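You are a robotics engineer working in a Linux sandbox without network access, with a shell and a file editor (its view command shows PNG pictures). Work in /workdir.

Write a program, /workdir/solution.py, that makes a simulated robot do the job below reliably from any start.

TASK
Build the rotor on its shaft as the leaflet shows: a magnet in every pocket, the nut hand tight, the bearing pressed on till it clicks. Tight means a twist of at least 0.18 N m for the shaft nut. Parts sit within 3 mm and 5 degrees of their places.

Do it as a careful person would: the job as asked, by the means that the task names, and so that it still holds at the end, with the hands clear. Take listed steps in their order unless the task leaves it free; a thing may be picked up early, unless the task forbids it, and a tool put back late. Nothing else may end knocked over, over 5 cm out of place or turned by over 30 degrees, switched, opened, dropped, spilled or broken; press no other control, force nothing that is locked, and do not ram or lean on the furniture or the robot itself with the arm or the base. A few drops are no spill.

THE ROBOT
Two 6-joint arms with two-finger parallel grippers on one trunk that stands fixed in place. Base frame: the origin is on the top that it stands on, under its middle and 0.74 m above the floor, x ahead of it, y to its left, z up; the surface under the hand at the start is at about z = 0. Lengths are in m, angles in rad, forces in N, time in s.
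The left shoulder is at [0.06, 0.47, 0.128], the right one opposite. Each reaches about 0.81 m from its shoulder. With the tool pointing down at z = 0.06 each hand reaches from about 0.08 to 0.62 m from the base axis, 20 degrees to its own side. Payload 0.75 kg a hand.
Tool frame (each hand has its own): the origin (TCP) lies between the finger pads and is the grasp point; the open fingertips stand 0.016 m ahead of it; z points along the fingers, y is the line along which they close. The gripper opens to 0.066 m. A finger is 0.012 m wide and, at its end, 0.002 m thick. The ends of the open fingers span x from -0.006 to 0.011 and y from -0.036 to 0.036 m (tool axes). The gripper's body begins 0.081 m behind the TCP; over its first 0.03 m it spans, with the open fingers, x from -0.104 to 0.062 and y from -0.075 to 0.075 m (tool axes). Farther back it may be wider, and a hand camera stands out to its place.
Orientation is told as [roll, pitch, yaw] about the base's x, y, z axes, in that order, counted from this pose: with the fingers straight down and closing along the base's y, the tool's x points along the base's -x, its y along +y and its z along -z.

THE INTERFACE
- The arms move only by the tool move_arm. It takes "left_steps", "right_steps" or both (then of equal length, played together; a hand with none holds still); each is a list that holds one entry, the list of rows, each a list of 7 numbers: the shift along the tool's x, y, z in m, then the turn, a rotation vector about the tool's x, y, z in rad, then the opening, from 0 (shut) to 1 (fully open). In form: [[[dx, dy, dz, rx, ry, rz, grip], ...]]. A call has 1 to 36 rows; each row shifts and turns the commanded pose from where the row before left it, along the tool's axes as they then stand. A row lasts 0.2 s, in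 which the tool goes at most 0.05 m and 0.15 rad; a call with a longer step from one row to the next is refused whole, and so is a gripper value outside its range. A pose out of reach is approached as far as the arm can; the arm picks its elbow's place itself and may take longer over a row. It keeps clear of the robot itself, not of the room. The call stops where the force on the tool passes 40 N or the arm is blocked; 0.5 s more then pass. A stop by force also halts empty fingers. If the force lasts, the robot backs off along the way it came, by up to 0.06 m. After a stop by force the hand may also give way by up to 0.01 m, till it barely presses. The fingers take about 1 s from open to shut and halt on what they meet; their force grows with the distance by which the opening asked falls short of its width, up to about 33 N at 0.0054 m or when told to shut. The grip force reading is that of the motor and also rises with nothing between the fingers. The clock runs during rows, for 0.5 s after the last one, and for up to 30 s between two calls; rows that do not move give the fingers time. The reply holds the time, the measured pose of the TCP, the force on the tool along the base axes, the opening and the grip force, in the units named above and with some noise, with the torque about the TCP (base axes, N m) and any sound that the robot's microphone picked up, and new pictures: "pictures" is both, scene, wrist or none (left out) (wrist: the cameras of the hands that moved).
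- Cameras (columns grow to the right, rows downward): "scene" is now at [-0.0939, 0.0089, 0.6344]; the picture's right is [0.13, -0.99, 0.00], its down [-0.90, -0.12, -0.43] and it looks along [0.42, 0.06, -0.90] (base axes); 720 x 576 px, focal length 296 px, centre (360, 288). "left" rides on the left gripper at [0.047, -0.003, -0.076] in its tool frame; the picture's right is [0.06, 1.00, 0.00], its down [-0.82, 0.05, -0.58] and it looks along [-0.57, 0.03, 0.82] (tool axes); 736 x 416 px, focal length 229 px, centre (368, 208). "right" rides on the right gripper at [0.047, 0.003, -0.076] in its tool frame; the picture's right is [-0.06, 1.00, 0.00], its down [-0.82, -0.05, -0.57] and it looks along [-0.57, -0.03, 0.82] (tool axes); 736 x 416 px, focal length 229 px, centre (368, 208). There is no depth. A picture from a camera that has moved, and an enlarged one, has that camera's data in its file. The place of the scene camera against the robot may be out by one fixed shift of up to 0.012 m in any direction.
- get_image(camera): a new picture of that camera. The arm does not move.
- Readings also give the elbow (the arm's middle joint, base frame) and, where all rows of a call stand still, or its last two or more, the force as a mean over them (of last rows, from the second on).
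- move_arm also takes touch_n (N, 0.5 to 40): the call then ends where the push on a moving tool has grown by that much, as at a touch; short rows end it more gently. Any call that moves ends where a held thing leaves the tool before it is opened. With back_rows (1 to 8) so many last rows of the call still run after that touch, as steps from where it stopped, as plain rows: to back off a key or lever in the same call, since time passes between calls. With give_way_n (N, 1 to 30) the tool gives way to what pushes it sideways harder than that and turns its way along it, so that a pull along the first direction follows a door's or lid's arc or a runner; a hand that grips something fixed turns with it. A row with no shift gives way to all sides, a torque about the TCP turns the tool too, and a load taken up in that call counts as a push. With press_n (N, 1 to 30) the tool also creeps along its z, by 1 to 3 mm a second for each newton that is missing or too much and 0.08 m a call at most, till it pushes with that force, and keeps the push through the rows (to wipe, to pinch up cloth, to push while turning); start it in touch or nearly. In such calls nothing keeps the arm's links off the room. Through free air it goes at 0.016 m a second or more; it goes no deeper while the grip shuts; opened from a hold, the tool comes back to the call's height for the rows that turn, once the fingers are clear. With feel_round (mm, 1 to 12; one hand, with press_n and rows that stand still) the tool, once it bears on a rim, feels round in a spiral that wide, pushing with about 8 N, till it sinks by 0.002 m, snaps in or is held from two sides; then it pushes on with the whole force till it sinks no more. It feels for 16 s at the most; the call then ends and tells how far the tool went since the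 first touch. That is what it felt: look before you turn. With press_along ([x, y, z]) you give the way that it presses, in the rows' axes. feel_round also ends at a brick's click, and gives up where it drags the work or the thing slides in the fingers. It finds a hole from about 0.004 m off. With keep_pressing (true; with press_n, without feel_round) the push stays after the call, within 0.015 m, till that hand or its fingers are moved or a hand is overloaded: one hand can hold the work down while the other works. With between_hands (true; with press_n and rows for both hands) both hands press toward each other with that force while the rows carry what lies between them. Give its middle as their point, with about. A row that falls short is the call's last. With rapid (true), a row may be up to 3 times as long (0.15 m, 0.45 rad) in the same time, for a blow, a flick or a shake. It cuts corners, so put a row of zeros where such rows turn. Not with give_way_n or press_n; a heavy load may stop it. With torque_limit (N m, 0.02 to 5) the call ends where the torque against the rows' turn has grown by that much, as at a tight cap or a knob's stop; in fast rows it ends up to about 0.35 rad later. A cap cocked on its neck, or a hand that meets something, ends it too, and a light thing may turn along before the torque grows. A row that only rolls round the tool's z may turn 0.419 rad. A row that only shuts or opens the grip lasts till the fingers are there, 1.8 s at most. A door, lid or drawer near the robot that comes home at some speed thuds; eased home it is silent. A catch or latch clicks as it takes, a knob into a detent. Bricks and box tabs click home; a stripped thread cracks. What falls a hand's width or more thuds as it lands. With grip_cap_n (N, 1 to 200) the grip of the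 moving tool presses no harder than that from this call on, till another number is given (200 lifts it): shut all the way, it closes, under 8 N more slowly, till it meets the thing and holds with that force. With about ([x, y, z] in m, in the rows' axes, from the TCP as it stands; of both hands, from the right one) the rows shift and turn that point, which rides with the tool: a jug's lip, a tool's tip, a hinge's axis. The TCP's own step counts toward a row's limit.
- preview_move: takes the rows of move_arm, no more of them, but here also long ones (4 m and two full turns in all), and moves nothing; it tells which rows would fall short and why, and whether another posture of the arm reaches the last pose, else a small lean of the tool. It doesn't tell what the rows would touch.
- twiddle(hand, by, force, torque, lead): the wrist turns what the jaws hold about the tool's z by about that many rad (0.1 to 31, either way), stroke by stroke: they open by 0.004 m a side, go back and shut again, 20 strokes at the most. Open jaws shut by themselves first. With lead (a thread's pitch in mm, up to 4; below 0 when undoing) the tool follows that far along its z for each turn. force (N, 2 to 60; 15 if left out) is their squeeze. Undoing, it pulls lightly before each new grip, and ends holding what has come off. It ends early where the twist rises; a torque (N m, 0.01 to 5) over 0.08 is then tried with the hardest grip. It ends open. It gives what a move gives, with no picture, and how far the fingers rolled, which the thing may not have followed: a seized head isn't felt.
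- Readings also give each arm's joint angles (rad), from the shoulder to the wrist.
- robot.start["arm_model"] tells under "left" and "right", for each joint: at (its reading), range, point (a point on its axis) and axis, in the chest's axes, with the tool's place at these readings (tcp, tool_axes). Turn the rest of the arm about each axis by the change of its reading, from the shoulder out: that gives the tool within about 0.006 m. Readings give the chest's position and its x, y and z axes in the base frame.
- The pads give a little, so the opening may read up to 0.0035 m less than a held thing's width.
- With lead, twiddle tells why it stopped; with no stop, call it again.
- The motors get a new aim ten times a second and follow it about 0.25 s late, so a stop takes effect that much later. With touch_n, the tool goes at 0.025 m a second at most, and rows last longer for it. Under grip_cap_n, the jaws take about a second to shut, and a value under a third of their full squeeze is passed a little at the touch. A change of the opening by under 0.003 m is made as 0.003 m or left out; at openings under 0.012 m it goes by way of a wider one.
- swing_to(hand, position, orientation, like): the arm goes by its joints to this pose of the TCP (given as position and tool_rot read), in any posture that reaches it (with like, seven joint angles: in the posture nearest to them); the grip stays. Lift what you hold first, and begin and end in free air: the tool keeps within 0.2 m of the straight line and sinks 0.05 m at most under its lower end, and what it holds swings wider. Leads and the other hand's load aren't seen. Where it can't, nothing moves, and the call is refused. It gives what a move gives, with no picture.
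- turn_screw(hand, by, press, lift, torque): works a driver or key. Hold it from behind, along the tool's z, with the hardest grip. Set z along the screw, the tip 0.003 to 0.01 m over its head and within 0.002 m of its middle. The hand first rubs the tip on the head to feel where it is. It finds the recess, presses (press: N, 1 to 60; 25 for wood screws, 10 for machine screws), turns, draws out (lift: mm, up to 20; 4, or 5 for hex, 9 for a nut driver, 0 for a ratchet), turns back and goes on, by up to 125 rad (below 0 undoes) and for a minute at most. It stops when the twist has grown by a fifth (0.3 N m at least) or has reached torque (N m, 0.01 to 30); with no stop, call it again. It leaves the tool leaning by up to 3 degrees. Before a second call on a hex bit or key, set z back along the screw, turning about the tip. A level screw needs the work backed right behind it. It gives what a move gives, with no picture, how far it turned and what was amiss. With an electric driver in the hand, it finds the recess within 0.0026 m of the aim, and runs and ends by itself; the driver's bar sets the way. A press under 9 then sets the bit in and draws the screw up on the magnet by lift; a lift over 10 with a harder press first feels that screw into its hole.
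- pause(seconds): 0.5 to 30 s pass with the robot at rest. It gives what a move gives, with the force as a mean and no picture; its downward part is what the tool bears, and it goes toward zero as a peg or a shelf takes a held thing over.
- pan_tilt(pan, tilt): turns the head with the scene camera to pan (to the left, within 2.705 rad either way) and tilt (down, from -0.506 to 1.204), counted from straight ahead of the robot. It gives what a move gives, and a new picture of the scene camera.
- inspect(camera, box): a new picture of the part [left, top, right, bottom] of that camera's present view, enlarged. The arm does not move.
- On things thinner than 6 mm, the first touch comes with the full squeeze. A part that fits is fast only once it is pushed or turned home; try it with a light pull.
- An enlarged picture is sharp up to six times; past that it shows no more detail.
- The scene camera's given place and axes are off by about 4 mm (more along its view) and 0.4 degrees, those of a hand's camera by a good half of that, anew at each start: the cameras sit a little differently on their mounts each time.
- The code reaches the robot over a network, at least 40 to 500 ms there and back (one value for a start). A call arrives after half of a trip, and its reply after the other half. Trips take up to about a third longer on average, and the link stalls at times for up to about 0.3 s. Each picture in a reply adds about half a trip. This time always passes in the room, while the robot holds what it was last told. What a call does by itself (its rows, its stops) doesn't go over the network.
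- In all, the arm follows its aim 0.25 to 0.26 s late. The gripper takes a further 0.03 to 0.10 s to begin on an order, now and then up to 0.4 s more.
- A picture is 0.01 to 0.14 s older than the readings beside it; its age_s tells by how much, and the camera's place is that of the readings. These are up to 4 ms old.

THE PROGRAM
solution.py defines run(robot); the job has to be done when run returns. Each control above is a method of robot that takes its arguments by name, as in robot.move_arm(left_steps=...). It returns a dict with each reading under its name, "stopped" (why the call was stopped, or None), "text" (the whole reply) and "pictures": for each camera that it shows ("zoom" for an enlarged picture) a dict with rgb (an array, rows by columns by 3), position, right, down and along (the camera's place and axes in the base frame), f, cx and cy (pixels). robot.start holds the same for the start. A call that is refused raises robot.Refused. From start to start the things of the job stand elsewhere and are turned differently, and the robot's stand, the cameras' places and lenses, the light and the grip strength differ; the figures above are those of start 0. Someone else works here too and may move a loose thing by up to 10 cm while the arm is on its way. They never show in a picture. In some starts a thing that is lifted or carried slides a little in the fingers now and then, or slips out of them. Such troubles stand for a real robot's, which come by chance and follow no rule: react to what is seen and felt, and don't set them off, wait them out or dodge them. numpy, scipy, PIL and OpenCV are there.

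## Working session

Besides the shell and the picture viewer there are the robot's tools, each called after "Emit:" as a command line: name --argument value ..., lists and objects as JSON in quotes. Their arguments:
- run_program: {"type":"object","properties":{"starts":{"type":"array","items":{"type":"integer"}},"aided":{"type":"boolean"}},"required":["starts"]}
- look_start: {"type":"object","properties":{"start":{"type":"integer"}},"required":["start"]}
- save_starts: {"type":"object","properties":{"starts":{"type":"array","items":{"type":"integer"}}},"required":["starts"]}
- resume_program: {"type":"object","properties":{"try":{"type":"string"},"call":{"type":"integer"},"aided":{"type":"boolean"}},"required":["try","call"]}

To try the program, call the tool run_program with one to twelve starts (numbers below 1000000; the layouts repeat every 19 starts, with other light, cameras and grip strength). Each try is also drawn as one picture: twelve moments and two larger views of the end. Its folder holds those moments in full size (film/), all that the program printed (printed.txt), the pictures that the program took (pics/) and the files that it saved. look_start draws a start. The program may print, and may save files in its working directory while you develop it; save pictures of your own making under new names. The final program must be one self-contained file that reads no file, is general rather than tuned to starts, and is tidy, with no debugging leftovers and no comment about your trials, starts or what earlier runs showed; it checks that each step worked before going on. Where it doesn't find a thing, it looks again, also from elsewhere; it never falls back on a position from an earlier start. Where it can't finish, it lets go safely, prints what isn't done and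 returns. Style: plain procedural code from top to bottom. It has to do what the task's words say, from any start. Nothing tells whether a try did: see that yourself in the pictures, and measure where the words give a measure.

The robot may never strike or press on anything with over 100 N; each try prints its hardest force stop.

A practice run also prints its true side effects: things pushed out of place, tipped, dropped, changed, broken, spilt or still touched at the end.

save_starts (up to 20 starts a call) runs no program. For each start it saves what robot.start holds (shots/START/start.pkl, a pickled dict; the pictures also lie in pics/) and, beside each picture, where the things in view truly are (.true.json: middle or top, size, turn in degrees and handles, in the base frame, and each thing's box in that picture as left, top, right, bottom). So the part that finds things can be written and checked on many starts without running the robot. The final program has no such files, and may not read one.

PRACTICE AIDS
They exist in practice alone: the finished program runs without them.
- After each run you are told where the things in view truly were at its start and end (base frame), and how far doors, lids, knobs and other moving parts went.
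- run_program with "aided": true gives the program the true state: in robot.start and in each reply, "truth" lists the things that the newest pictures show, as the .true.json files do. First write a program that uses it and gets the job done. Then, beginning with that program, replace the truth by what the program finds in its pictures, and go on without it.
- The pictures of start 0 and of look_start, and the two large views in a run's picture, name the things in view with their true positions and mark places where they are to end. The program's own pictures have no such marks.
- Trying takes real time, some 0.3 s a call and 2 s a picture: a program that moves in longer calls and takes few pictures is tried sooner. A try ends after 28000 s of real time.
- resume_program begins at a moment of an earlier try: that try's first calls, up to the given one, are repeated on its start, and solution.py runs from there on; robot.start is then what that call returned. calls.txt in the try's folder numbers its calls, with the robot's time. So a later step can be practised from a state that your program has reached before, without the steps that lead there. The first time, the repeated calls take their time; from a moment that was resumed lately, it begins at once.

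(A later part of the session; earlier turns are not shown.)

```bash
cd /workdir/dev; cat p8_mount.py p9_a_astray.py
```

```text
# ---------------------------------------------------------------- mounting


def wiggle(arm, T, radius, twist):
    """Presses toward the pose while circling round it and twisting to and fro."""
    path = []
    for s in np.linspace(0, 1, 24):
        a, r = 6 * np.pi * s, radius * min(1, 0.25 + s, 8 * (1 - s))
        path.append(joints_for(arm, nudged(T, np.array([r * np.cos(a), r * np.sin(a), 0, 0, 0, twist * np.sin(5 * np.pi * s)]))))
    drive(arm, path, learn=False)


def lower(arm, held, seat, step, wiggles):
    """Takes the held part down to the seat, wiggling it where it catches. Gives how far above the seat it stays."""
    tries, height = 0, (arm.tool @ held)[2, 3]
    while height > seat[2, 3] + 0.0012:
        goal = max(min(seat[2, 3] - 0.0005, height - 0.003), height - step)
        move(arm, at_height(seat, goal) @ inv(held), 0.003, learn=False, rest=3)
        state(arm, 'lower %.1f' % (goal / MM), at_height(seat, goal) @ inv(held))  #D
        before, height = height, (arm.tool @ held)[2, 3]
        if height > seat[2, 3] + 0.0012 and before - height < 0.4 * (before - goal):
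            if tries == wiggles or height < seat[2, 3] + 0.0025:
                break
            tries += 1
            wiggle(arm, at_height(seat, height - 0.005) @ inv(held), (0.8 + 0.6 * tries) * MM, (0.5 + tries) * DEG)
            state(arm, 'wiggled', at_height(seat, height - 0.005) @ inv(held))  #D
            height = (arm.tool @ held)[2, 3]
    log('reached', '%.1f' % (height / MM))  #D
    return height - seat[2, 3]


def turn_seat(job, arm, part, held, seat):
    """Of the seat's equal turns, the one that leaves the hand the most room."""
    solids = obstacles(job, seat)
    options = [seat] if part.name in KEYWAYS else turned(seat, grasp_turns(part) / DEG)

    def worth(S):
        tool = S @ inv(held)
        camera_outside = (S[:3, 3] - job.stand[:3, 3])[:2] @ tool[:2, 0] > 0.01
        return merit(room(arm, tool, open_for(part), solids)) + 0.02 * camera_outside

    return max(options, key=worth)


def slide_on(job, arm, part, held, seat):
    """Brings the part over the shaft's tip, takes it down as far as it goes, and lets go."""
    travel(arm, at_height(seat, SHAFT_TIP + 0.018) @ inv(held))
    held = see_held(arm, part, held)
    glide(arm, at_height(seat, SHAFT_TIP + 0.004) @ inv(held), 1)
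    glide(arm, at_height(seat, 0.112 if part is A_BEARING else 0.101) @ inv(held), 0.6)
    state(arm, 'over', at_height(seat, 0.101) @ inv(held))  #D
    lower(arm, held, seat, 0.006, 4)
    let_go(arm, open_for(part))


def see_stack(job, arm, held=None):
    """The hand's view of the mounted stack, and the stack's pose in it."""
    stack = at_height(job.stand, STACK_FOOT)
    view = hand_view(arm, stack[:3, 3] + 0.025 * UP, 0.035)
    if held is not None:
        hide(view, apply(arm.tool @ held, A_MAGNET.solid), 5)
    hide(view, apply(job.stand, cylinder(8.3, 81, 122)), 3)
    T = fit(view, stack, STACK, (1.5, 1.5, 0.5, 0.2, 0.2, 3), (2, 1.5, 1, 0.6, 0.5, 0.4))
    log('stack', '%.2f' % support(view, T, STACK)[0], xyh(T), truth_of(A_STACK, T))  #D
    return view, T if support(view, T, STACK)[0] > 0.6 else stack


def drop_in(job, arm, part, held, seat):
    """Sets the magnet into its pocket and lets go. Where it misses the pocket, it tries a little to the side."""
    in_stack = inv(at_height(job.stand, STACK_FOOT)) @ seat
    travel(arm, at_height(seat, STACK_TOP + 0.02) @ inv(held))
    for x, y in [(0, 0), (0, 0), (0.8, 0), (-0.8, 0), (0, 0.6), (0, -0.6), (1.6, 0), (-1.6, 0), (2.4, 0), (-2.4, 0)]:
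        held = see_held(arm, part, held)
        pocket = see_stack(job, arm, held)[1] @ in_stack @ pose((x * MM, y * MM, 0))
        glide(arm, at_height(pocket, STACK_TOP + 0.002) @ inv(held), 0.5)
        state(arm, 'over', at_height(pocket, STACK_TOP + 0.002) @ inv(held))  #D
        if lower(arm, held, at_height(pocket, STACK_TOP - 0.01), 0.005, 1) < 0.005:
            let_go(arm, open_for(part))
            return
        move(arm, at_height(seat, STACK_TOP + 0.02) @ inv(held), 0.005)
    relay(job, arm, part, held)


def see_on_shaft(job, arm, part, low, high):
    """The part's pose, if it is on the shaft between these heights."""
    view = hand_view(arm, job.stand[:3, 3] + (low + high + part.height) / 2 * UP, part.radius + 0.008 + (high - low) / 4)
    edges = NUT_CROWN if part is A_NUT else part.outline
    poses = turned(job.stand, np.arange(0, part.period or 1, 4))
    fits = []
    for z in np.arange(low, high, 0.008):
        T = best_places(view, poses, thinned(edges, 110), grid(0.001, 0.001, z + np.arange(-2, 8) * MM), 0.0006)[0]
        fits.append(fit(view, T, edges, (0.5, 0.5, 2, 0.5, 0.5, 5), (1.2, 0.8, 0.5, 0.4)))
    T = max(fits, key=lambda T: closeness(view, T, edges))
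    hide(view, apply(job.stand, cylinder(8.3 if T[2, 3] < 0.085 else 6.3, (T[2, 3] + part.height) / MM, 122)), 3)
    log('on shaft', part.name, '%.2f %.2f' % (closeness(view, T, edges), support(view, T, edges)[0]), xyh(T), truth_of(part, T))  #D
    return T if support(view, T, edges)[0] > 0.52 else None


def pocket_is_filled(job, arm, seat):
    """A magnet's end is as light as the stack's top, an empty pocket is dark. Nor may the magnet stand out."""
    view, stack = see_stack(job, arm)
    pocket = stack @ inv(at_height(job.stand, STACK_FOOT)) @ seat
    inside, around = (np.median(sample(view.image, project(view, apply(pocket, cuboid(xs, np.arange(-6, 7), [32])))[None]))
                      for xs in ((-1.5, 0, 1.5), (-4.2, 4)))
    scores = [closeness(view, shifted(pocket, z * MM * UP), MAGNET_END) for z in range(25)]
    log('pocket', '%.0f %.0f' % (inside, around), '%.2f %.2f' % (max(scores[:4]), max(scores[4:])), np.argmax(scores))  #D
    return inside > 0.85 * around and max(scores[4:]) < max(max(scores[:4]) + 0.2, 0.7)


def is_seated(job, arm, part, seat):
    """Looks from above whether the part is in its place."""
    if part is A_MAGNET:
        return pocket_is_filled(job, arm, seat)
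    P = see_on_shaft(job, arm, part, seat[2, 3] - 0.002, 0.112)
    return P is not None and P[2, 3] < seat[2, 3] + 0.004


# ---------------------------------------------------------------- tightening the nut and pressing the bearing

TIGHT = 0.32  # N m, leaving the joint's friction and a margin over the 0.18 that is asked


def twist(arm):
    return arm.reply[arm.name + "_ft_torque"][2]


def rolled(arm, T, angle):
    """The pose, turned about its own z so that the last joint reads this angle."""
    return T @ pose(axes=rz(angle - joints_for(arm, T)[5]))


def roll_range(job, arm):
    """The widest range of the last joint in which the hand has room to turn on the nut."""
    solids, start = obstacles(job, at_height(job.stand, NUT_SEAT)), over_shaft(job, NUT_SEAT)
    angles = np.arange(-165, 166, 5) * DEG
    free = [min(room(arm, T, open_for(A_NUT), solids), spare_reach(arm, at_height(T, 0.14))) > ENOUGH
            for T in (rolled(arm, start, angle) for angle in angles)]
    ends = np.flatnonzero(np.diff(np.r_[False, free, False])).reshape(-1, 2)
    first, last = ends[np.diff(ends).argmax()] if len(ends) else (0, 1)
    return angles[first], angles[last - 1]


def over_shaft(job, z):
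    """The tool's pose with its fingertips at this height on the shaft's axis."""
    return hand_pose(job.stand[:3, 3] + (z + TIPS) * UP, 0)


def grip_nut(job, arm, z, low):
    """Grips the nut, whose underside is near z, by its flats, with the last joint as near to low as may be.
    Gives the tool's pose for that grip, and the nut's height as this hand sees it."""
    nut = see_on_shaft(job, arm, A_NUT, z - 0.002, z + 0.002)
    flats = arm.joints[5]
    if nut is not None:
        z, flats = (z + nut[2, 3]) / 2, joints_for(arm, hand_pose(nut[:3, 3], heading(nut)))[5]
    grasp = rolled(arm, over_shaft(job, z + 0.0025), low + (flats - low) % (60 * DEG))
    move(arm, at_height(grasp, max(arm.tool[2, 3] - 0.001, grasp[2, 3])), learn=False)
    if arm.tool[2, 3] > grasp[2, 3] + 0.003:
        glide(arm, grasp, 0)
    settle(arm, grasp, (1.5, 1.5, 2), 6)
    set_opening(arm, 0)
    state(arm, 'gripped', grasp)  #D
    return grasp, z


def tighten(arm, T, high):
    """Turns on in small steps as long as the nut resists. Tells whether it is tight."""
    goal = arm.joints[5]
    for step in range(30):
        goal += 0.03
        if goal > high + 0.1 or not holds(arm, A_NUT) or step > 3 and twist(arm) < 0.09:
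            return False
        drive(arm, [joints_for(arm, rolled(arm, T, goal))], rest=3, learn=False)
        log('tighten', 'j6 %.1f' % (arm.joints[5] / DEG), twist(arm), arm.gap)  #D
        if twist(arm) > TIGHT or twist(arm) > 0.8 * TIGHT and arm.gap > A_NUT.width - 0.0003:
            return True
    return False


def turn_nut(arm, grasp, high, press, stride):
    """One stroke on the gripped nut, pressing so far (m) beyond the thread's lead. Tells whether the nut is tight."""
    first = arm.joints[5]
    while arm.joints[5] < high - 0.15 and holds(arm, A_NUT):
        start = arm.joints[5]
        path = [joints_for(arm, rolled(arm, shifted(grasp, -(press + PITCH * (a - first) / (2 * np.pi)) * UP), a))
                for a in np.arange(start, high, stride)[1:34]]
        free = drive(arm, path, learn=False, torque_limit=0.16) and twist(arm) < 0.12
        state(arm, 'turned %.0f twist %.2f' % ((arm.joints[5] - start) / DEG, twist(arm)), true_pose(arm, path[-1]))  #D
        if not free and tighten(arm, shifted(grasp, -PITCH * (arm.joints[5] - first) / (2 * np.pi) * UP), high):
            return True
        if arm.joints[5] < start + 0.02:
            break
    return False


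def screw_down(job):
    """Runs the nut down stroke by stroke and tightens it."""
    arm = max(job.arms, key=lambda arm: np.ptp(roll_range(job, arm)) + 50 * min(spare_reach(arm, over_shaft(job, 0.1)), 0.06) + (arm is job.last))
    low, high = roll_range(job, arm)
    log('screw', arm.name, [np.array(roll_range(job, a)) / DEG for a in job.arms])  #D
    use(job, arm)
    arm.opening, z, left = open_for(A_NUT), THREAD_START, THREAD_START - NUT_SEAT
    if norm(arm.tool[:2, 3] - job.stand[:2, 3]) > 0.02:
        travel(arm, rolled(arm, over_shaft(job, 0.135), low))
    for stroke in range(int(80 / max(high - low - 30 * DEG, 0.5))):
        grasp, z = grip_nut(job, arm, z, low)
        first = arm.joints[5]
        try:
            tight = turn_nut(arm, grasp, high, 0.002 * (stroke == 0), 0.14 if left > 0.002 else 0.06)
        except Slipped:
            tight = False
        lead = PITCH * (arm.joints[5] - first) / (2 * np.pi)
        z, left = z - lead, left - lead
        log('stroke', stroke, 'z %.1f left %.1f' % (z / MM, left / MM))  #D
        relax(arm)
        set_opening(arm, open_for(A_NUT))
        if tight:
            let_go(arm, open_for(A_NUT))
            if z > NUT_SEAT + 0.004:
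                raise Trouble("the nut binds before it is down")
            return
    raise Trouble("the nut does not get tight")


def press_home(job):
    """Presses on the bearing's inner ring with the fingertips, harder and harder, till it clicks."""
    on_top = over_shaft(job, BEARING_CATCH + A_BEARING.height)
    solids = obstacles(job, at_height(job.stand, BEARING_SEAT))
    options = [(arm, T @ pose((-0.0035, 0, 0))) for arm in job.arms for T in turned(on_top, range(0, 360, 20))]
    arm, T = max(options, key=lambda pair: merit(room(*pair, 0.044, solids)) + 0.01 * (pair[0] is job.last) - 0.002 * abs(roll(*pair) - pair[0].joints[5]))
    use(job, arm)
    for _ in range(3):
        travel(arm, shifted(T, 0.02 * UP))
        set_opening(arm, 0.0145)
        settle(arm, shifted(T, 0.02 * UP), (1, 2, 1), 4)
        glide(arm, shifted(T, 0.002 * UP), 0.6)
        clicked = False
        for force in range(6, 35, 4):
            pressed = push(arm, T, force)
            state(arm, 'push %d' % force, T)  #D
            clicked = "snap" in arm.reply["text"] or "click" in arm.reply["text"]
            if clicked or not pressed:
                break
        let_go(arm, 0.0145)
        set_opening(arm, open_for(A_BEARING))
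        P = see_on_shaft(job, arm, A_BEARING, BEARING_SEAT - 0.002, 0.112)
        if clicked or P is not None and P[2, 3] < (BEARING_SEAT + BEARING_CATCH) / 2 - 0.0003:
            return
    raise Trouble("the bearing does not click")


# ---------------------------------------------------------------- parts that have been moved or dropped


def survey(job):
    """Looks at the table from the head, with the arms out of the way."""
    for arm in job.arms:
        park(arm)
    job.robot.pan_tilt(pan=job.head[0], tilt=job.head[1])
    return scene_view(job.robot)


def new_things(job):
    """The places where the head's view differs from its first one, other than by what the work explains."""
    for solid in job.homes + loose_solids(job) + job.built:
        hide(job.view, solid, 7)
    points = grid(0.5, 0.002) + (0.2, 0, 0.006)
    side = int(np.sqrt(len(points)))
    first, now = (sample(view.image, project(view, points).reshape(side, side, 2)) for view in (job.first_view, job.view))
    change = cv2.blur(norm(now - first * np.median(now / (first + 1e-6), (0, 1))).astype(np.float32), (3, 3)).ravel()
    new = (change > 14) & in_sight(job.view, project(job.view, points))
    count, labels = cv2.connectedComponents(cv2.dilate(new.reshape(side, side).astype(np.uint8), np.ones((5, 5))))
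    blobs = [points[new & (labels.ravel() == k)] for k in range(1, count)]
    return [blob.mean(0) * (1, 1, 0) for blob in blobs if len(blob) > 8]


def viewpoints(job, centre, height):
    """The hand that is best placed to look at the centre, and two poses for it that look from different sides."""
    solids, options = obstacles(job), []
    for arm, yaw in product(job.arms, np.arange(0, 360, 30) * DEG):
        T = hand_pose(centre + rz(yaw) @ (-0.035, 0, height), yaw)
        past_rotor = np.linspace(centre + 0.005 * UP, apply(T, arm.mount[:3, 3]), 30)[5:]
        blocked = min(clearance(solids, past_rotor) - 0.015, 0) * (centre[2] < COLLAR - 0.005)
        options.append((merit(room(arm, T, FULL_GAP, solids)) + 0.3 * blocked + 0.002 * (arm is job.last), arm, yaw, T))
    pairs = [(min(a[0], b[0]) + 0.3 * a[0], a[1], a[3], b[3]) for a, b in permutations(options, 2)
             if a[1] is b[1] and 50 * DEG < abs(wrap(a[2] - b[2])) < 130 * DEG]
    return max(pairs, key=lambda pair: pair[0])[1:]


def resting(part, centre, leaning, spin):
    """Poses that differ by a turn about the vertical, with the part's middle over the centre and its lowest point as high."""
    turns = [0] if leaning == 0 and part.name not in ("magnet", "nut") else range(0, 360, 10)
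    poses = [pose(axes=rz(a * DEG) @ rot((0, leaning * DEG, 0)) @ rz(spin * DEG)) @ pose(-part.height / 2 * UP) for a in turns]
    return [shifted(T, centre - apply(T, part.solid)[:, 2].min() * UP) for T in poses]


def guesses(view, part, centre, half, heights):
    """The part's likeliest poses among the ways in which it may lean. Lying flat counts in a pose's favour."""
    edges, pixel = ANY_WAY[part.name], 0.0015 if half < 0.05 else 0.002
    spins = {"magnet": range(0, 180, 30 if half < 0.05 else 90), "nut": (0, 30)}.get(part.name, (0,))
    found = []
    for leaning, spin in [(0, 0), *product(range(15, 91, 15) if half < 0.05 else (90,), spins)]:
        T = best_places(view, resting(part, centre, leaning, spin), thinned(edges, 110), grid(half, pixel, heights), pixel)[0]
        T = fit(view, T, edges, (4, 4, 6, 10, 10, 10), (3, 2, 1.5, 1, 0.7, 0.5))
        found.append((certainty(view, T, edges) * coloured_like(view, part, T), T, leaning % 90 == spin % 90 == 0))
    return [entry[:2] for entry in sorted(found, key=lambda entry: -entry[0] - 0.3 * entry[2])[:5]]


def look_for(job, part, centre, half, heights=(0, 0.013)):
    """Looks from two sides for the part, however it lies, within half of the centre. Gives a certainty and its pose."""
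    arm, *poses = viewpoints(job, centre, 0.06 + max(heights) + max(half, part.height))
    use(job, arm)
    arm.opening, edges = FULL_GAP, ANY_WAY[part.name]
    views, found = [], []
    for T in poses:
        travel(arm, within_reach(arm, T))
        command(arm, [])
        views.append(hand_view(arm, centre + (np.mean(heights) + 0.01) * UP, half + part.radius + 0.012))
        for solid in loose_solids(job) + job.built * int(centre[2] == 0):
            hide(views[-1], solid, 3)
        found += guesses(views[-1], part, centre, half, heights)
        log('guesses', part.name, centre / MM, half, ['%.2f %s' % (s, xyh(P)) for s, P in found[-5:-3]])  #D
        if max(share for share, _ in found) < 0.25:
            return 0, None
    results = []
    for _, P in found:
        P = fit(views, P, edges, (4, 4, 6, 8, 8, 8), (4, 3, 2, 1.5, 1, 0.7))
        shares = [certainty(view, fit(view, P, edges, np.ones(6), (1.5, 1, 0.6, 0.5)), edges) * coloured_like(view, part, P) for view in views]
        results.append(((sum(shares) + min(shares)) / 3, P))
    share, P = max(results, key=lambda entry: entry[0])
    log('look_for', part.name, '%.2f' % share, xyh(P), (apply(P, part.height / 2 * UP) / MM).round(), truth_of(part, P))  #D
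    return share, P if P[2, 2] >= 0 else P @ pose(part.height * UP, rot((np.pi, 0, 0)))


def places_to_look(job, part, near, seat):
    """Where the part may be, the likeliest places first: centre, half width and heights of each."""
    def by_distance(places):
        return sorted((place * (1, 1, 0) for place in places if min(norm(place - arm.points[0]) for arm in job.arms) < 0.66),
                      key=lambda place: norm(place - near))

    if part is A_MAGNET:
        on_stand = job.stand[:3, 3] + STACK_TOP * UP, 0.025, (-0.016, 0)
    else:
        on_stand = seat[:3, 3], 0.009, np.arange(0, SHAFT_TIP - seat[2, 3], 0.012)
    if near[2] > COLLAR and norm(near[:2] - seat[:2, 3]) < 0.05:
        yield on_stand
    elif near[2] < 0.05:
        yield near * (1, 1, 0), 0.025
    job.view = survey(job)
    for solid in loose_solids(job) + job.built:
        hide(job.view, solid)
    alike = [] if part is A_MAGNET else locate(job.view, part, CELLS, CELL / 2, 0.002)
    likely = [P[:3, 3] for share, P in alike if share > 0.7 and coloured_like(job.view, part, P)]
    changed = new_things(job)
    log('new things', np.round(np.array(by_distance(changed)) / MM).tolist(), 'near', near / MM, ['%.2f %s' % (s, xyh(P)[:2]) for s, P in alike])  #D
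    seen = []
    for places in (likely, changed, [near], [P[:3, 3] for _, P in alike], [home.mean(0) for home in job.homes]):
        for place in by_distance(places)[:6]:
            if all(norm(place - other) > 0.012 for other in seen):
                seen.append(place)
                yield place, 0.025
    yield on_stand
    for cell in by_distance(CELLS):
        yield cell, CELL / 2


def search(job, part, near, seat):
    """The pose of the part that was last near there. A doubtful sighting counts only if no better one turns up."""
    best = 0, None
    for looks, place in enumerate(places_to_look(job, part, near, seat)):
        best = max(best, look_for(job, part, *place), key=lambda sighting: sighting[0])
        if best[0] > max(0.42, 0.56 - 0.03 * looks):
            return best[1]
    raise Trouble("the %s is nowhere to be seen" % part.name)


def fetch(job, part, P):
    """Grips the part as it lies and puts it on a bare place, upright if it can. Gives its pose then."""
    plan = plan_fetch(job, part, P)
    arm, T, edges, middle = plan.arm, plan.tool, ANY_WAY[part.name], part.height / 2 * UP
    log('fetch', arm.name, '%.3f' % plan.worth, xyh(T), '%.1f' % (plan.gap / MM), plan.sets_up, xyh(pose(axes=plan.turn @ P[:3, :3])))  #D
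    if plan.worth < -0.015:
        raise Trouble("the %s lies where no hand can grip it" % part.name)
    use(job, arm)
    arm.opening = plan.gap
    travel(arm, shifted(T, -0.055 * T[:3, 2]))
    for back, doubt in ((0.055, 0.012), (0.025, 0.004)):
        move(arm, shifted(T, -back * T[:3, 2]), 0.01)
        settle(arm, shifted(T, -back * T[:3, 2]), (1.5, 2, 1), 3)
        if norm(arm.tool[:3, 3] + back * T[:3, 2] - T[:3, 3]) > 0.008:
            arm.barred.append(T)
            return fetch(job, part, P)
        view = hand_view(arm, apply(P, middle), max(part.radius, part.height / 2) + doubt)
        seen = best_places(view, [P], thinned(edges, 110), grid(doubt, 0.001, (-0.002, 0, 0.002)), 0.001)[0]
        seen = fit(view, seen, edges, (3, 3, 1, 1.5, 1.5, 3), (1.5, 1, 0.6, 0.5))
        log('again', '%.2f' % certainty(view, seen, edges), (difference(seen, P) / U).round(1), truth_of(part, seen))  #D
        if certainty(view, seen, edges) > 0.35:
            shift = apply(seen, middle) - apply(P, middle)
            T, P = shifted(T, shift), shifted(P, shift)
    if touch_down(arm, T, T[:3, 2], 0.005):
        move(arm, shifted(arm.tool, 0.001 * UP), learn=False)
    set_opening(arm, 0)
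    state(arm, 'shut', T)  #D
    if arm.gap < 0.002:
        raise Slipped
    held = inv(arm.tool) @ P
    held[1, 3] -= apply(held, middle)[1]
    move(arm, shifted(arm.tool, 0.025 * UP), 0.006, rest=1)
    T = plan_put(job, arm, part, held, plan.turn @ P[:3, :3], plan.gap, lambda Q: plan_fetch(job, part, Q).sets_up)
    log('put at', xyh(T), xyh(T @ held))  #D
    return put_down(arm, part, held, T, plan.gap)


def recover(job, part, near, seat):
    """Finds the part that was last near there, and sees to it that it stands upright and free on the table."""
    for _ in range(6):
        P = search(job, part, near, seat)
        upright = levelled(part, P)
        elsewhere = norm(upright[:3, 3] - near) > 0.025
        cramped = max(rooms(job, arm, part, upright, 0.025).max() for arm in job.arms) < ENOUGH
        if lean(P) > 3 * DEG or P[2, 3] > 0.007 or cramped or not elsewhere:
            try:
                P = fetch(job, part, P)
            except Slipped:
                log('SLIPPED in fetch', xyh(job.last.tool))  #D
                near = job.last.tool[:3, 3]
                let_go(job.last, FULL_GAP if job.last.tool[2, 3] > 0.1 else open_for(part))
                continue
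        if abs(P[2, 2]) > 0.9:
            job.lying[part.name].append(levelled(part, P))
            return
        near = apply(P, part.height / 2 * UP)
    raise Trouble("the %s cannot be stood up" % part.name)
```

```bash
cd /workdir/dev; cat p9_z_run.py debug.py sum.sh lg.sh lib.py sub.py; cat ../tmp/drop.py
```

```text
# ---------------------------------------------------------------- the job


HEAD_POSES = [(0.0, 1.15), (0.35, 1.0), (-0.35, 1.0)]  # pan, tilt
WANTED = [(A_STAND, 1, 0), (A_TRAY, 1, 0), (A_DISC, 2, PEG), (A_STACK, 1, 0), (A_BEARING, 1, 0), (A_NUT, 1, 0)]  # how many, how high


def find_things(job):
    """Finds the things on the table, with the head turned another way if some aren't seen.
    Loose parts that are still missing are searched for with the hands' cameras when their turn comes."""
    found = {part.name: [] for part, _, _ in WANTED}
    for job.head in HEAD_POSES:
        job.first_view = job.view = survey(job)
        job.sheets = hide_sheets(job.view)
        for part, count, rest in WANTED:
            found[part.name] = max(find_in_scene(job.view, part, count, rest), found[part.name], key=len)
        if all(len(found[part.name]) == count for part, count, _ in WANTED):
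            break
    if not found["stand"] or not found["tray"]:
        raise Trouble("the shaft's stand or the magnets' tray is not to be seen")
    job.stand, job.tray = (pose(T[:3, 3] * (1, 1, 0), rz(heading(T))) for T in found["stand"] + found["tray"])
    job.lying = dict(found, magnet=[job.tray @ T for T in TRAY_SLOTS])
    job.pegs = [P[:3, 3] * (1, 1, 0) for P in job.lying["disc"]]
    job.homes = loose_solids(job)
    job.built = [apply(job.stand, cylinder(*size)) for size in STAND_SOLIDS]


def prepare(job):
    """Finds the things, calibrates both arms on the stand, and sees where the shaft's key is."""
    find_things(job)
    views = []
    for arm in job.arms[::-1]:
        use(job, arm)
        views += calibrate(arm, job.stand)
    job.stand = face_key(job.stand, views)


def bring(job, part, place):
    """Takes a part of this kind to its place on the stand."""
    seat = job.stand @ place
    astray = None
    for _ in range(12):
        if astray is not None or not job.lying[part.name]:
            recover(job, part, job.stand[:3, 3] if astray is None else astray, seat)
        arm, P, at_once = choose(job, part, seat)
        use(job, arm)
        astray = None
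        if not go_over(job, arm, part, P, seat):
            continue
        try:
            held = take(job, arm, part, P, seat)
            if held is None:
                let_go(arm, open_for(part))
                astray = P[:3, 3]
            elif not at_once:
                relay(job, arm, part, held)
            else:
                (drop_in if part is A_MAGNET else slide_on)(job, arm, part, held, turn_seat(job, arm, part, held, seat))
                if is_seated(job, arm, part, seat):
                    break
                astray = arm.tool[:3, 3]
        except Slipped:
            log('SLIPPED', xyh(arm.tool))  #D
            astray = arm.tool[:3, 3]
            let_go(arm, open_for(part))
            if norm(astray[:2] - seat[:2, 3]) < 0.02 and is_seated(job, arm, part, seat):
                break
    else:
        raise Trouble("the %s does not get to its place" % part.name)
    job.built.append(apply(seat, part.solid))


STEPS = [("first disc", bring, A_DISC, pose(COLLAR * UP)),
         ("stack", bring, A_STACK, pose(STACK_FOOT * UP)),
         *(("magnet %d" % (k + 1), bring, A_MAGNET, pose(STACK_FOOT * UP) @ pocket) for k, pocket in enumerate(POCKETS)),
         ("second disc", bring, A_DISC, pose(STACK_TOP * UP)),
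         ("nut", bring, A_NUT, pose(THREAD_START * UP)),
         ("tightening the nut", screw_down),
         ("bearing", bring, A_BEARING, pose(BEARING_CATCH * UP)),
         ("pressing the bearing", press_home)]


def build(job):
    while job.steps:
        _, action, *details = job.steps[0]
        log('=====', job.steps[0][0], 'checkpoint', DBG.n); checkpoint(job)  #D
        action(job, *details)
        job.steps.pop(0)
    for arm in job.arms:
        park(arm)


def withdraw(job, arm):
    """Sets down what the hand still holds, unless that is on the shaft, and takes the hand away."""
    on_shaft = arm.opening == 0 and norm(arm.tool[:2, 3] - job.stand[:2, 3]) < 0.03 and arm.tool[2, 3] < SHAFT_TIP + TIPS
    if arm.opening == 0 and arm.gap > 0.002 and not on_shaft:
        for spot in free_spots(job, arm.tool[:3, 3])[:1]:
            T = pose(spot + 0.05 * UP, arm.tool[:3, :3])
            travel(arm, shifted(T, 0.02 * UP))
            touch_down(arm, T, -UP, 0.045)
    let_go(arm, min(arm.gap + 0.012, FULL_GAP))
    park(arm)


def run(robot):
    arms = [make_arm(robot, name) for name in ("left", "right")]
    job = SimpleNamespace(robot=robot, arms=arms, last=None, steps=list(STEPS))
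    try:
        prepare(job)
        build(job)
    except (Trouble, Slipped, robot.Refused) as trouble:
        log('TROUBLE', repr(trouble), traceback.format_exc())  #D
        print("Not done:", ", ".join(step[0] for step in job.steps), "-", str(trouble) or "a part has slipped")
        for arm in sorted(arms, key=lambda arm: arm is not job.last):
            with suppress(Trouble, Slipped, robot.Refused):
                withdraw(job, arm)

# ================================================================ DEBUG
import pickle, time, functools, os, traceback
from PIL import Image
np.set_printoptions(precision=2, suppress=True, linewidth=220)
U = np.repeat([MM, DEG], 3)
DBG = SimpleNamespace(log=open('log.txt', 'w'), n=0, robot=None, views=[], t=0.0, p=0)
def log(*a):
    print('[%3d %5.0fs]' % (DBG.n, DBG.t), *a, file=DBG.log); DBG.log.flush()
def xyh(T):
    return None if T is None else np.r_[T[:3, 3] / MM, heading(T) / DEG, lean(T) / DEG].round(1)
class Spy:
    def __init__(s, robot):
        s._r = robot; s.start = robot.start; s.Refused = robot.Refused
    def __getattr__(s, name):
        f = getattr(s._r, name)
        def g(**kw):
            DBG.n += 1
            r = f(**kw)
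            if name in ('inspect', 'get_image', 'pan_tilt') or r.get('pictures'):
                META.setdefault('pics', {})[DBG.n] = DBG.p; DBG.p += len(r['pictures'])
            DBG.t = r.get('time_s', DBG.t); DBG.truth = r.get('truth', getattr(DBG, 'truth', None))
            extra = [l for l in r.get('text', '').split('\n') if not l.startswith(('time_s', 'left_', 'right_', 'chest', 'head', 'stops so far', 'truth', 'left joints', 'right joints'))]
            if name not in ('inspect', 'get_image') and (extra or r.get('stopped')): log('   >>', name, extra or r.get('stopped'))
            return r
        return g
def wrapped(name):
    def deco(w):
        f = globals()[name]
        globals()[name] = functools.wraps(f)(lambda *a, **k: w(f, *a, **k))
    return deco
@wrapped('make_view')
def _(f, picture, camera):
    v = f(picture, camera); v.n = DBG.n; v.pic = {k: picture[k] for k in ('f', 'cx', 'cy')}; v.items = []; v.arm = None; v.truth = getattr(DBG, 'truth', None)
    DBG.views.append(v)
    if len(DBG.views) > 3: flush(DBG.views.pop(0))
    return v
@wrapped('hand_view')
def _(f, arm, *a, **k):
    v = f(arm, *a, **k); v.arm = dict(tool=arm.tool.copy(), gap=arm.gap, mount=arm.mount.copy(), name=arm.name); return v
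@wrapped('support')
def _(f, view, T, edges):
    r = f(view, T, edges)
    if hasattr(view, 'items'): view.items.append((r, T, edges))
    return r
META = {}
def flush(v):
    best = {}
    for r, T, e in v.items:
        key = (len(e) // 30, tuple(np.round(T[:2, 3] / 0.03)))
        if key not in best or r[0] > best[key][0][0]: best[key] = (r, T, e)
    items = sorted(best.values(), key=lambda x: -x[0][0])[:12]
    META[v.n] = dict(truth=v.truth, camera=v.camera, pic=v.pic, arm=v.arm, items=[(r, T, e.astype(np.float32)) for r, T, e in items])
    if v.image.shape[1] > 1000: Image.fromarray(np.clip(v.image ** 2 / 255, 0, 255).astype(np.uint8)).save('scene_%03d.jpg' % v.n, quality=95)
@wrapped('find_in_scene')
def _(f, view, part, *a, **k):
    t = time.process_time(); r = f(view, part, *a, **k); log('scene', part.name, [xyh(T) for T in r], '%.1fs' % (time.process_time() - t)); return r
@wrapped('locate')
def _(f, view, part, *a, **k):
    r = f(view, part, *a, **k); log('  locate', part.name, ['%.2f %s' % (s, xyh(T)[:4]) for s, T in r[:4]]); return r
@wrapped('solve_offsets')
def _(f, arm, stand, sights):
    before = difference(true_pose(arm, sights[-1][0]) @ sights[-1][1], stand) / U
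    f(arm, stand, sights); log('calib', arm.name, 'miss', before, 'offsets', arm.offsets / DEG, arm.shift / MM)
@wrapped('face_key')
def _(f, stand, views):
    r = f(stand, views); log('stand', xyh(r)); return r
def state(arm, tag, T=None):
    r = arm.reply
    log('  ', tag, 'z %.1f' % (arm.tool[2, 3] / MM), '' if T is None else (difference(arm.tool, T) / U).round(1), 'F', r.get(arm.name + '_mean force', r.get(arm.name + '_wrist_force')), 'gap %.1f' % (arm.gap / MM))
@wrapped('drive')
def _(f, arm, path, rest=2, learn=True, **k):
    q0, a0, lag = arm.joints.copy(), inverse(arm, arm.aim), arm.lag.copy()
    r = f(arm, path, rest, learn, **k)
    META.setdefault('drives', []).append(dict(n=DBG.n, arm=arm.name, q0=q0, a0=a0, goal=path[-1], rows=len(path), aim=inverse(arm, arm.aim), q1=arm.joints.copy(), lag=lag, learn=learn, done=r, gap=arm.gap, J=forward(arm, arm.joints)[1], w=np.r_[arm.reply.get(arm.name + '_mean force', arm.reply[arm.name + '_wrist_force']), arm.reply[arm.name + '_ft_torque']]))
    return r
RESUME = None
def checkpoint(job, extra=None):
    arms = [{k: v for k, v in vars(a).items() if k not in ('robot', 'reply')} for a in job.arms]
    rest = {k: v for k, v in vars(job).items() if k not in ('robot', 'arms', 'steps', 'last', 'view', 'first_view')}
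    for v in (job.first_view, job.view):
        vf = os.path.abspath('view_%d.pkl' % v.n)
        if not os.path.exists(vf): pickle.dump(SimpleNamespace(**dict(vars(v), items=[], image=np.round(v.image).astype(np.uint8))), open(vf, 'wb'))
    extra = dict(view='view_%d.pkl' % job.view.n, first_view='view_%d.pkl' % job.first_view.n, last=getattr(getattr(job, 'last', None), 'name', None))
    pickle.dump(dict(arms=arms, rest=rest, left=len(job.steps), n=DBG.n, extra=extra), open('ck_%d.pkl' % DBG.n, 'wb'))
def truth_of(part, T):
    ts = [t for t in (getattr(DBG, 'truth', None) or []) if part.name in t['name']]
    if not ts: return ''
    c = apply(T, (0, 0, part.height / 2)); t = min(ts, key=lambda t: norm(np.array(t['centre']) - c))
    return 'TRUE %s %s' % (np.round(np.array(t['centre']) * 1000).astype(int), t['yaw']) + (' tilt %s' % t['tilt'] if t.get('tilt') else '')
@wrapped('run')
def _(f, robot):
    global prepare, make_arm
    spy = Spy(robot)
    if RESUME:
        ck = pickle.load(open(RESUME, 'rb')); DBG.n = ck['n']
        def make_arm(robot, name):
            a = SimpleNamespace(robot=robot, **[a for a in ck['arms'] if a['name'] == name][0]); a.reply = robot.start; return a
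        def prepare(job):
            vars(job).update(ck['rest']); job.steps = job.steps[-ck['left']:]
            for k in ('view', 'first_view'):
                v = pickle.load(open(os.path.dirname(RESUME) + '/' + ck['extra'][k], 'rb')); v.image = v.image.astype(np.float32); setattr(job, k, v)
            job.last = ([a for a in job.arms if a.name == ck['extra']['last']] + [None])[0]
    try:
        f(spy)
    finally:
        for v in DBG.views: flush(v)
        pickle.dump(META, open('meta.pkl', 'wb'))
#!/bin/bash
# one-line summaries of runs
for r in "$@"; do echo "--- $r"; grep "=====\|SLIP\|look_for\|\] fetch\|wiggled\|>> .*stopped\|>> .*reach\|TROUBLE\|\] pocket\|\] held" /workdir/runs/$r/log.txt | grep -v "left the tool\|torque grew" | python3 -c "
import sys,re
o=[]
for l in sys.stdin:
    l=re.sub(' +',' ',l.strip()); m=re.match(r'\[ ?(\d+) \d+s\] (.*)',l)
    if not m: continue
    n,t=m.groups()
    if t.startswith('====='): o.append('|'+n+' '+t.split()[1][:4])
    elif 'wiggled' in t: o.append('w')
    elif t.startswith('held'):
        w=t.split(); d=[float(x) for x in re.search(r'\[([^\]]*)\]',t).group(1).split()]
        if float(w[2])<0.45 or max(map(abs,d))>1.5: o.append('[%s held %s %s]'%(n,w[2],d))
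    elif t.startswith('pocket'):
        w=t.split()
        if float(w[4])>0.55 or float(w[1])<0.95*float(w[2]): o.append('[%s %s]'%(n,t))
    elif 'reach' in t: o.append('R'+n)
    elif '40 N' in t: o.append('F'+n)
    elif t.startswith('look_for'): o.append('[%s look %s %s]'%(n,t.split()[2],re.sub(r'^.*?\] ','',t,count=1)))
    elif t.startswith('fetch'): o.append('[%s]'%t[:18])
    else: o.append('[%s %s]'%(n,t[:60]))
print(' '.join(o).replace('w w','ww').replace('w w','ww'))"; done
#!/bin/bash
# usage: lg.sh run from-pattern [lines] [width]
grep -v "locate\|calib\|\] scene\|keyway" /workdir/runs/$1/log.txt | sed -n "/$2/,\$p" | sed 's/  */ /g' | cut -c1-${4:-170} | head -${3:-60}
import sys, pickle, glob, json, time
from PIL import Image
for _f in ('p1_geom','p2_models','p3_vision','dbg'):
    exec(open('/workdir/dev/%s.py'%_f).read())
np.set_printoptions(precision=2, suppress=True, linewidth=200)
def load(path):
    d=json.load(open(path+'.json'))
    for k in ('position','right','down','along'): d[k]=np.array(d[k])
    d['rgb']=np.array(Image.open(path+'.png').convert('RGB'))
    return d
def tool_pose(r,h):
    return pose(r[h+'_position'],Rotation.from_euler('xyz',r[h+'_tool_rot']).as_matrix()@FINGERS_DOWN)
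def sweep(run):
    L=pickle.load(open(run+'/log.pkl','rb'))
    files=sorted(f[:-4] for f in glob.glob(run+'/pics/*.png') if not f.split('/')[-1].startswith('000'))
    out=[];k=0;last=None
    for t,r,p in L:
        if 'left_position' in r: last=r
        for c in p:
            out.append((t,c,files[k],last,r));k+=1
    return out

_M={}
def view_of(run,n):
    run='/workdir/runs/'+run
    if run not in _M: _M[run]=pickle.load(open(run+'/meta.pkl','rb')),sorted(f for f in glob.glob(run+'/pics/*.png') if not f.split('/')[-1].startswith('000'))
    M,files=_M[run]; m=M[n]
    f=run+'/scene_%03d.jpg'%n
    if not glob.glob(f): f=files[M['pics'][n]]
    v=make_view(dict(rgb=np.array(Image.open(f).convert('RGB')),**m['pic']),m['camera'])
    if m['arm']:
        keep=v.camera; v.camera=m['arm']['mount']
        for s in finger_solids(m['arm']['gap']): hide(v,s)
        v.camera=keep
    return v,m
U=np.repeat([MM,DEG],3)
def xyh(T): return np.r_[T[:3, 3] / MM, heading(T) / DEG, lean(T) / DEG].round(1)
def sub(f,a,b):
    s=open('/workdir/dev/'+f).read(); assert s.count(a)==1,(f,a,s.count(a)); open('/workdir/dev/'+f,'w').write(s.replace(a,b))
def cut(f,start,end,new):
    s=open('/workdir/dev/'+f).read(); assert s.count(start)==1,(f,start,s.count(start)); i=s.index(start); j=s.index(end,i+1) if end else len(s)
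    open('/workdir/dev/'+f,'w').write(s[:i]+new+s[j:])
import traceback
def build(job):
    rng = np.random.default_rng(int(abs(job.lying['stack'][0][0, 3]) * 1e6) + SEED)
    for name in ORDER:
        part = [p for p in LOOSE if p.name == name][0]
        seat = job.stand @ pose(COLLAR * UP)
        log('=====', 'drop', name, 'checkpoint', DBG.n); checkpoint(job)
        try:
            P = job.lying[name][-1 if name != 'magnet' else rng.integers(len(job.lying[name]))]
            arm = max(job.arms, key=lambda a: rooms(job, a, part, P, 0.025).max())
            use(job, arm)
            try:
                go_over(job, arm, part, P, seat); held = take(job, arm, part, P, seat)
                if held is None:
                    log('NOT TAKEN'); let_go(arm, open_for(part)); near = P[:3, 3]
                else:
                    s = rng.uniform(-0.4, 0.85)
                    goal = arm.tool[:3, 3] + max(s, 0) * (seat[:3, 3] - arm.tool[:3, 3]) + np.r_[rng.normal(0, 0.012, 2), 0]
                    goal[2] = CRUISE if s > 0 else rng.uniform(0.08, CRUISE)
                    travel(arm, within_reach(arm, pose(goal, rot(np.r_[rng.normal(0, 0.06, 2), 0]) @ arm.tool[:3, :3])))
                    set_opening(arm, open_for(part)); raise Slipped
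            except Slipped:
                near = arm.tool[:3, 3]; let_go(arm, open_for(part))
            log('DROPPED', near / MM); t0, n0 = DBG.t, DBG.n
            recover(job, part, near, seat)
            log('RECOVERED', xyh(job.lying[name][-1]), truth_of(part, job.lying[name][-1]), DBG.t - t0, DBG.n - n0); print(name, 'ok', DBG.n - n0, end='; ')
        except Exception as e:
            log('FAILED', traceback.format_exc()); print(name, 'FAILED', e, end='; '); break
```

```bash
cd /workdir; for i in 20 21 22 23; do echo "## t$i"; cat tmp/t$i.py; done; dev/lg.sh 030_start17 '\[39[5-9]' 40 200 2>/dev/null; ls runs | tail -20
```

```text
## t20
exec(open('/workdir/dev/lib.py').read())
import re
PARTS={p.name:p for p in LOOSE}
def nums(s): return np.array([float(x) for x in s.split()])
rows=[]
for run in sorted(glob.glob('runs/028_*')+glob.glob('runs/030_*')):
    L=open(run+'/log.txt').read(); run=run[5:]
    stand=nums(re.search(r'\] stand \[([^\]]*)\]',L).group(1))
    for m in re.finditer(r'\[ *(\d+) +\d+s\] on shaft nut (\S+) (\S+) \[([^\]]*)\] TRUE \[([^\]]*)\] (\S+)',L):
        rows.append((run,int(m.group(1)),pose((stand[0]*MM,stand[1]*MM,0),rz(stand[3]*DEG)),nums(m.group(4)),nums(m.group(5))[2]-4.5,float(m.group(6)),float(m.group(3))))
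print(len(rows))
def new(view,stand,low,high,edges,lat,step):
    poses = turned(stand, np.arange(0, 60, 4)); fits=[]
    for z in np.arange(low, high + 0.001, step):
        T = best_places(view, poses, thinned(edges, 110), grid(0.002, 0.001, [z]), 0.0006)[0]
        fits.append(fit(view, T, edges, (lat, lat, 1.5, 0.3, 0.3, 5), (1.2, 0.8, 0.5, 0.4)))
    return max(fits, key=lambda T: closeness(view, T, edges))
k=int(sys.argv[1])
for name,edges,lat,step in [('crown',NUT_CROWN,1,0.002),('all',np.vstack([NUT,NUT_TOP]),1,0.002),('hex',np.vstack([NUT[:-30],NUT_TOP]),1,0.002),('crown+bore',np.vstack([NUT_CROWN,NUT[-30:]]),1,0.002)][k::2]:
    out=[]; t0=time.time()
    for run,n,stand,old,z,yaw,sup in rows[::2]+[r for r in rows if r[6]<0.63]:
        view=view_of(run,n)[0]
        hide(view, apply(stand, cylinder(6.3, 108, 122)), 3)
        T=new(view,stand,z*MM-0.004,z*MM+0.008,edges,lat,step)
        out.append((T[2,3]/MM-z,old[2]-z,wrap(heading(T)/DEG-yaw,60),support(view,T,NUT_CROWN)[0],*(T[:2,3]-stand[:2,3])/MM))
    o=np.array(out); print(name,'%.1fs'%((time.time()-t0)/len(o)),'mean',o.mean(0),'sd',o.std(0),'min',o.min(0),'max',o.max(0))
## t21
exec(open('/workdir/dev/lib.py').read())
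import re
PARTS={p.name:p for p in LOOSE}
def nums(s): return np.array([float(x) for x in s.split()])
ims=[]
for run in sorted(glob.glob('runs/028_*')+glob.glob('runs/030_*')):
    L=open(run+'/log.txt').read(); run=run[5:]; prev=None
    stand=nums(re.search(r'\] stand \[([^\]]*)\]',L).group(1))
    for m in re.finditer(r'\[ *(\d+) +\d+s\] held (\w+) (\S+) (\S+) \[([^\]]*)\] in hand \[([^\]]*)\] at \[([^\]]*)\] TRUE \[([^\]]*)\] (\S+)( tilt \d+)?',L):
        n=int(m.group(1)); d=nums(m.group(5)); at=nums(m.group(7))
        if at[2]>50 and (float(m.group(3))<0.62 or np.abs(d).max()>2.5 or m.group(10) and 1<int(m.group(10)[5:])<179):
            part=PARTS[m.group(2)]; view,meta=view_of(run,n); view.camera=meta['arm']['mount']; view.hidden[:]=0; tool=meta['arm']['tool']
            T0=meta['items'][0][1]; held=nudged(T0,-d*U)
            edges=np.vstack([part.outline,part.detail]); t0=time.time()
            res=[]
            for z in np.arange(-3, max(10,(part.height-part.tips)/MM), 2)*MM:
                T=best_places(view, turned(held,range(-9,10,3) if part.period or part is A_DISC else [0]), thinned(edges,110), np.outer(np.arange(-5,6)*MM,(1,0,0))+(0,0,z), 0.0006)[0]
                T=fit(view,T,edges,(1,0.5,1.5,1,3,3),(1.5,1,0.6,0.5,0.4))
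                res.append((closeness(view,T,edges),T))
            s,T=max(res,key=lambda e:e[0])
            print(run[4:],n,part.name,'old',m.group(3),d[[0,2,4,5]],'new %.2f'%s,(difference(T,held)/U)[[0,2,4,5]].round(1),'z %.0f h %.0f l %.1f'%(apply(tool@T,part.height/2*UP)[2]/MM,heading(tool@T)/DEG-90,lean(tool@T)/DEG),'T',m.group(8).split()[2],m.group(9),m.group(10) or '')
## t22
import re,glob,sys,numpy as np
def nums(s): return np.array([float(x) for x in s.split()])
def w(a): return (a+180)%360-180
for run in sorted(sum((glob.glob('/workdir/runs/%s_*'%r) for r in sys.argv[1:]),[])):
    L=open(run+'/log.txt').read()
    stand=nums(re.search(r'\] stand \[([^\]]*)\]',L).group(1)); out='%s st %.1f'%(run[-7:],w(stand[3]-180))
    for sec in re.split(r'=====',L)[1:]:
        if not re.match(r' (first|stack|second)',sec): continue
        h=re.findall(r'held \w+ \S+ \S+ \[[^\]]*\] in hand \[[^\]]*\] at \[([^\]]*)\] TRUE \[[^\]]*\] (\S+)',sec); o=re.findall(r'on shaft \w+ \S+ \S+ \[([^\]]*)\] TRUE \[[^\]]*\] (\S+)',sec)
        j=re.findall(r'lower \S+ z \S+ \[([^\]]*)\]',sec)
        if h and o: out+=' | est-true %4.1f last %4.1f w%d -> %2.0f'%(w(nums(h[-1][0])[3]-90-180-float(h[-1][1])),nums(j[-1])[5],sec.count('wiggled'),float(o[-1][1])+90)
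    print(out)
## t23
exec(open('/workdir/dev/lib.py').read())
import re
def nums(s): return np.array([float(x) for x in s.split()])
F=[];E=[];ims=[]
for run in sorted(glob.glob('runs/028_*')+glob.glob('runs/030_*')):
    L=open(run+'/log.txt').read(); run=run[5:]
    for sec in L.split('===== magnet ')[1:]:
        k=int(sec[0])-1; m=re.findall(r'\[ *(\d+) +\d+s\] stack \S+ \[([^\]]*)\].*\n.*\] pocket',sec)
        if not m: continue
        n=int(m[-1][0]); v=nums(m[-1][1]); view,meta=view_of(run,n); stack=meta['items'][0][1]
        # the pocket at hand, and its empty neighbour
        for j in range(6):
            pocket=stack@POCKETS[j]
            if j!=k and not (j==k+1): continue
            inside, around = (sample(view.image, project(view, apply(pocket, cuboid(xs, np.arange(-6, 7), [32])))[None])[0] for xs in ((-1.5, 0, 1.5), (-4.2, 4)))
            px=project(view,apply(pocket,cuboid((-2,2),(-8,8),[32])))
            if not in_sight(view,px).all(): continue
            g=inside.mean(1)
            (F if j==k else E).append((np.median(inside)/np.median(around),np.ptp(np.percentile(g,[10,90]))/np.median(g),run,n,j))
for name,X in (('filled',F),('empty',E)):
    a=np.array([x[:2] for x in X]); print(name,len(X),'ratio',np.percentile(a[:,0],[0,2,10,50,90,98,100]),'spread',np.percentile(a[:,1],[0,2,10,50,90,98,100]))
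print(sorted(F)[:3]); print(sorted(E)[-4:])
027_start9
028_start0
028_start1
028_start12
028_start16
028_start2
028_start4
029_start0
030_start10
030_start11
030_start14
030_start15
030_start16
030_start17
030_start18
030_start3
030_start5
030_start7
030_start8
030_start9
```

```bash
cd /workdir; grep -n "\[40[0-9]\|\[41[0-9]" runs/030_start17/log.txt | sed 's/  */ /g' | cut -c1-230 | head -40
```

```text
313:[400 695s] guesses nut [275.27 37.44 -0. ] 0.025 ['0.73 [277.5 37.3 -0.3 5.8 9.1]', '0.73 [277.5 37.3 -0.2 125.5 9.3]']
314:[405 708s] guesses nut [275.27 37.44 -0. ] 0.025 ['0.69 [277.1 37.5 -0. 5.1 7.4]', '0.68 [ 277.3 37.6 -0.7 -114.2 2.5]']
315:[405 708s] look_for nut 0.69 [277.4 37.1 -0.9 6. 7.5] [277. 38. 4.] TRUE [272 32 5] 125.0
316:[405 708s] fetch left 0.028 [280.4 36.2 13.9 0. 180. ] 35.4 True [0. 0. 0. 6. 7.5]
317:[412 727s] again 0.65 [ 0.3 0.4 0.4 0.2 -1.6 -1.1] TRUE [272 32 5] 125.0
318:[415 731s] again 0.66 [ 0.4 -0.1 -0.7 0.8 -0.9 -0.5] TRUE [272 32 5] 125.0
319:[417 735s] touch z 25.0 [ 0.9 -0.6 2.4 -0.1 0.2 0.4] F [0.69, -0.87, 0.5] gap 35.0
320:[418 737s] touch z 19.3 [ 0.2 0.7 -0.3 0.1 0. 0.2] F [0.78, -0.37, 0.68] gap 35.0
321:[419 739s] touch z 17.3 [-0. 1. 0.7 0.2 0.1 0. ] F [-2.01, 5.0, 4.98] gap 34.6
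```

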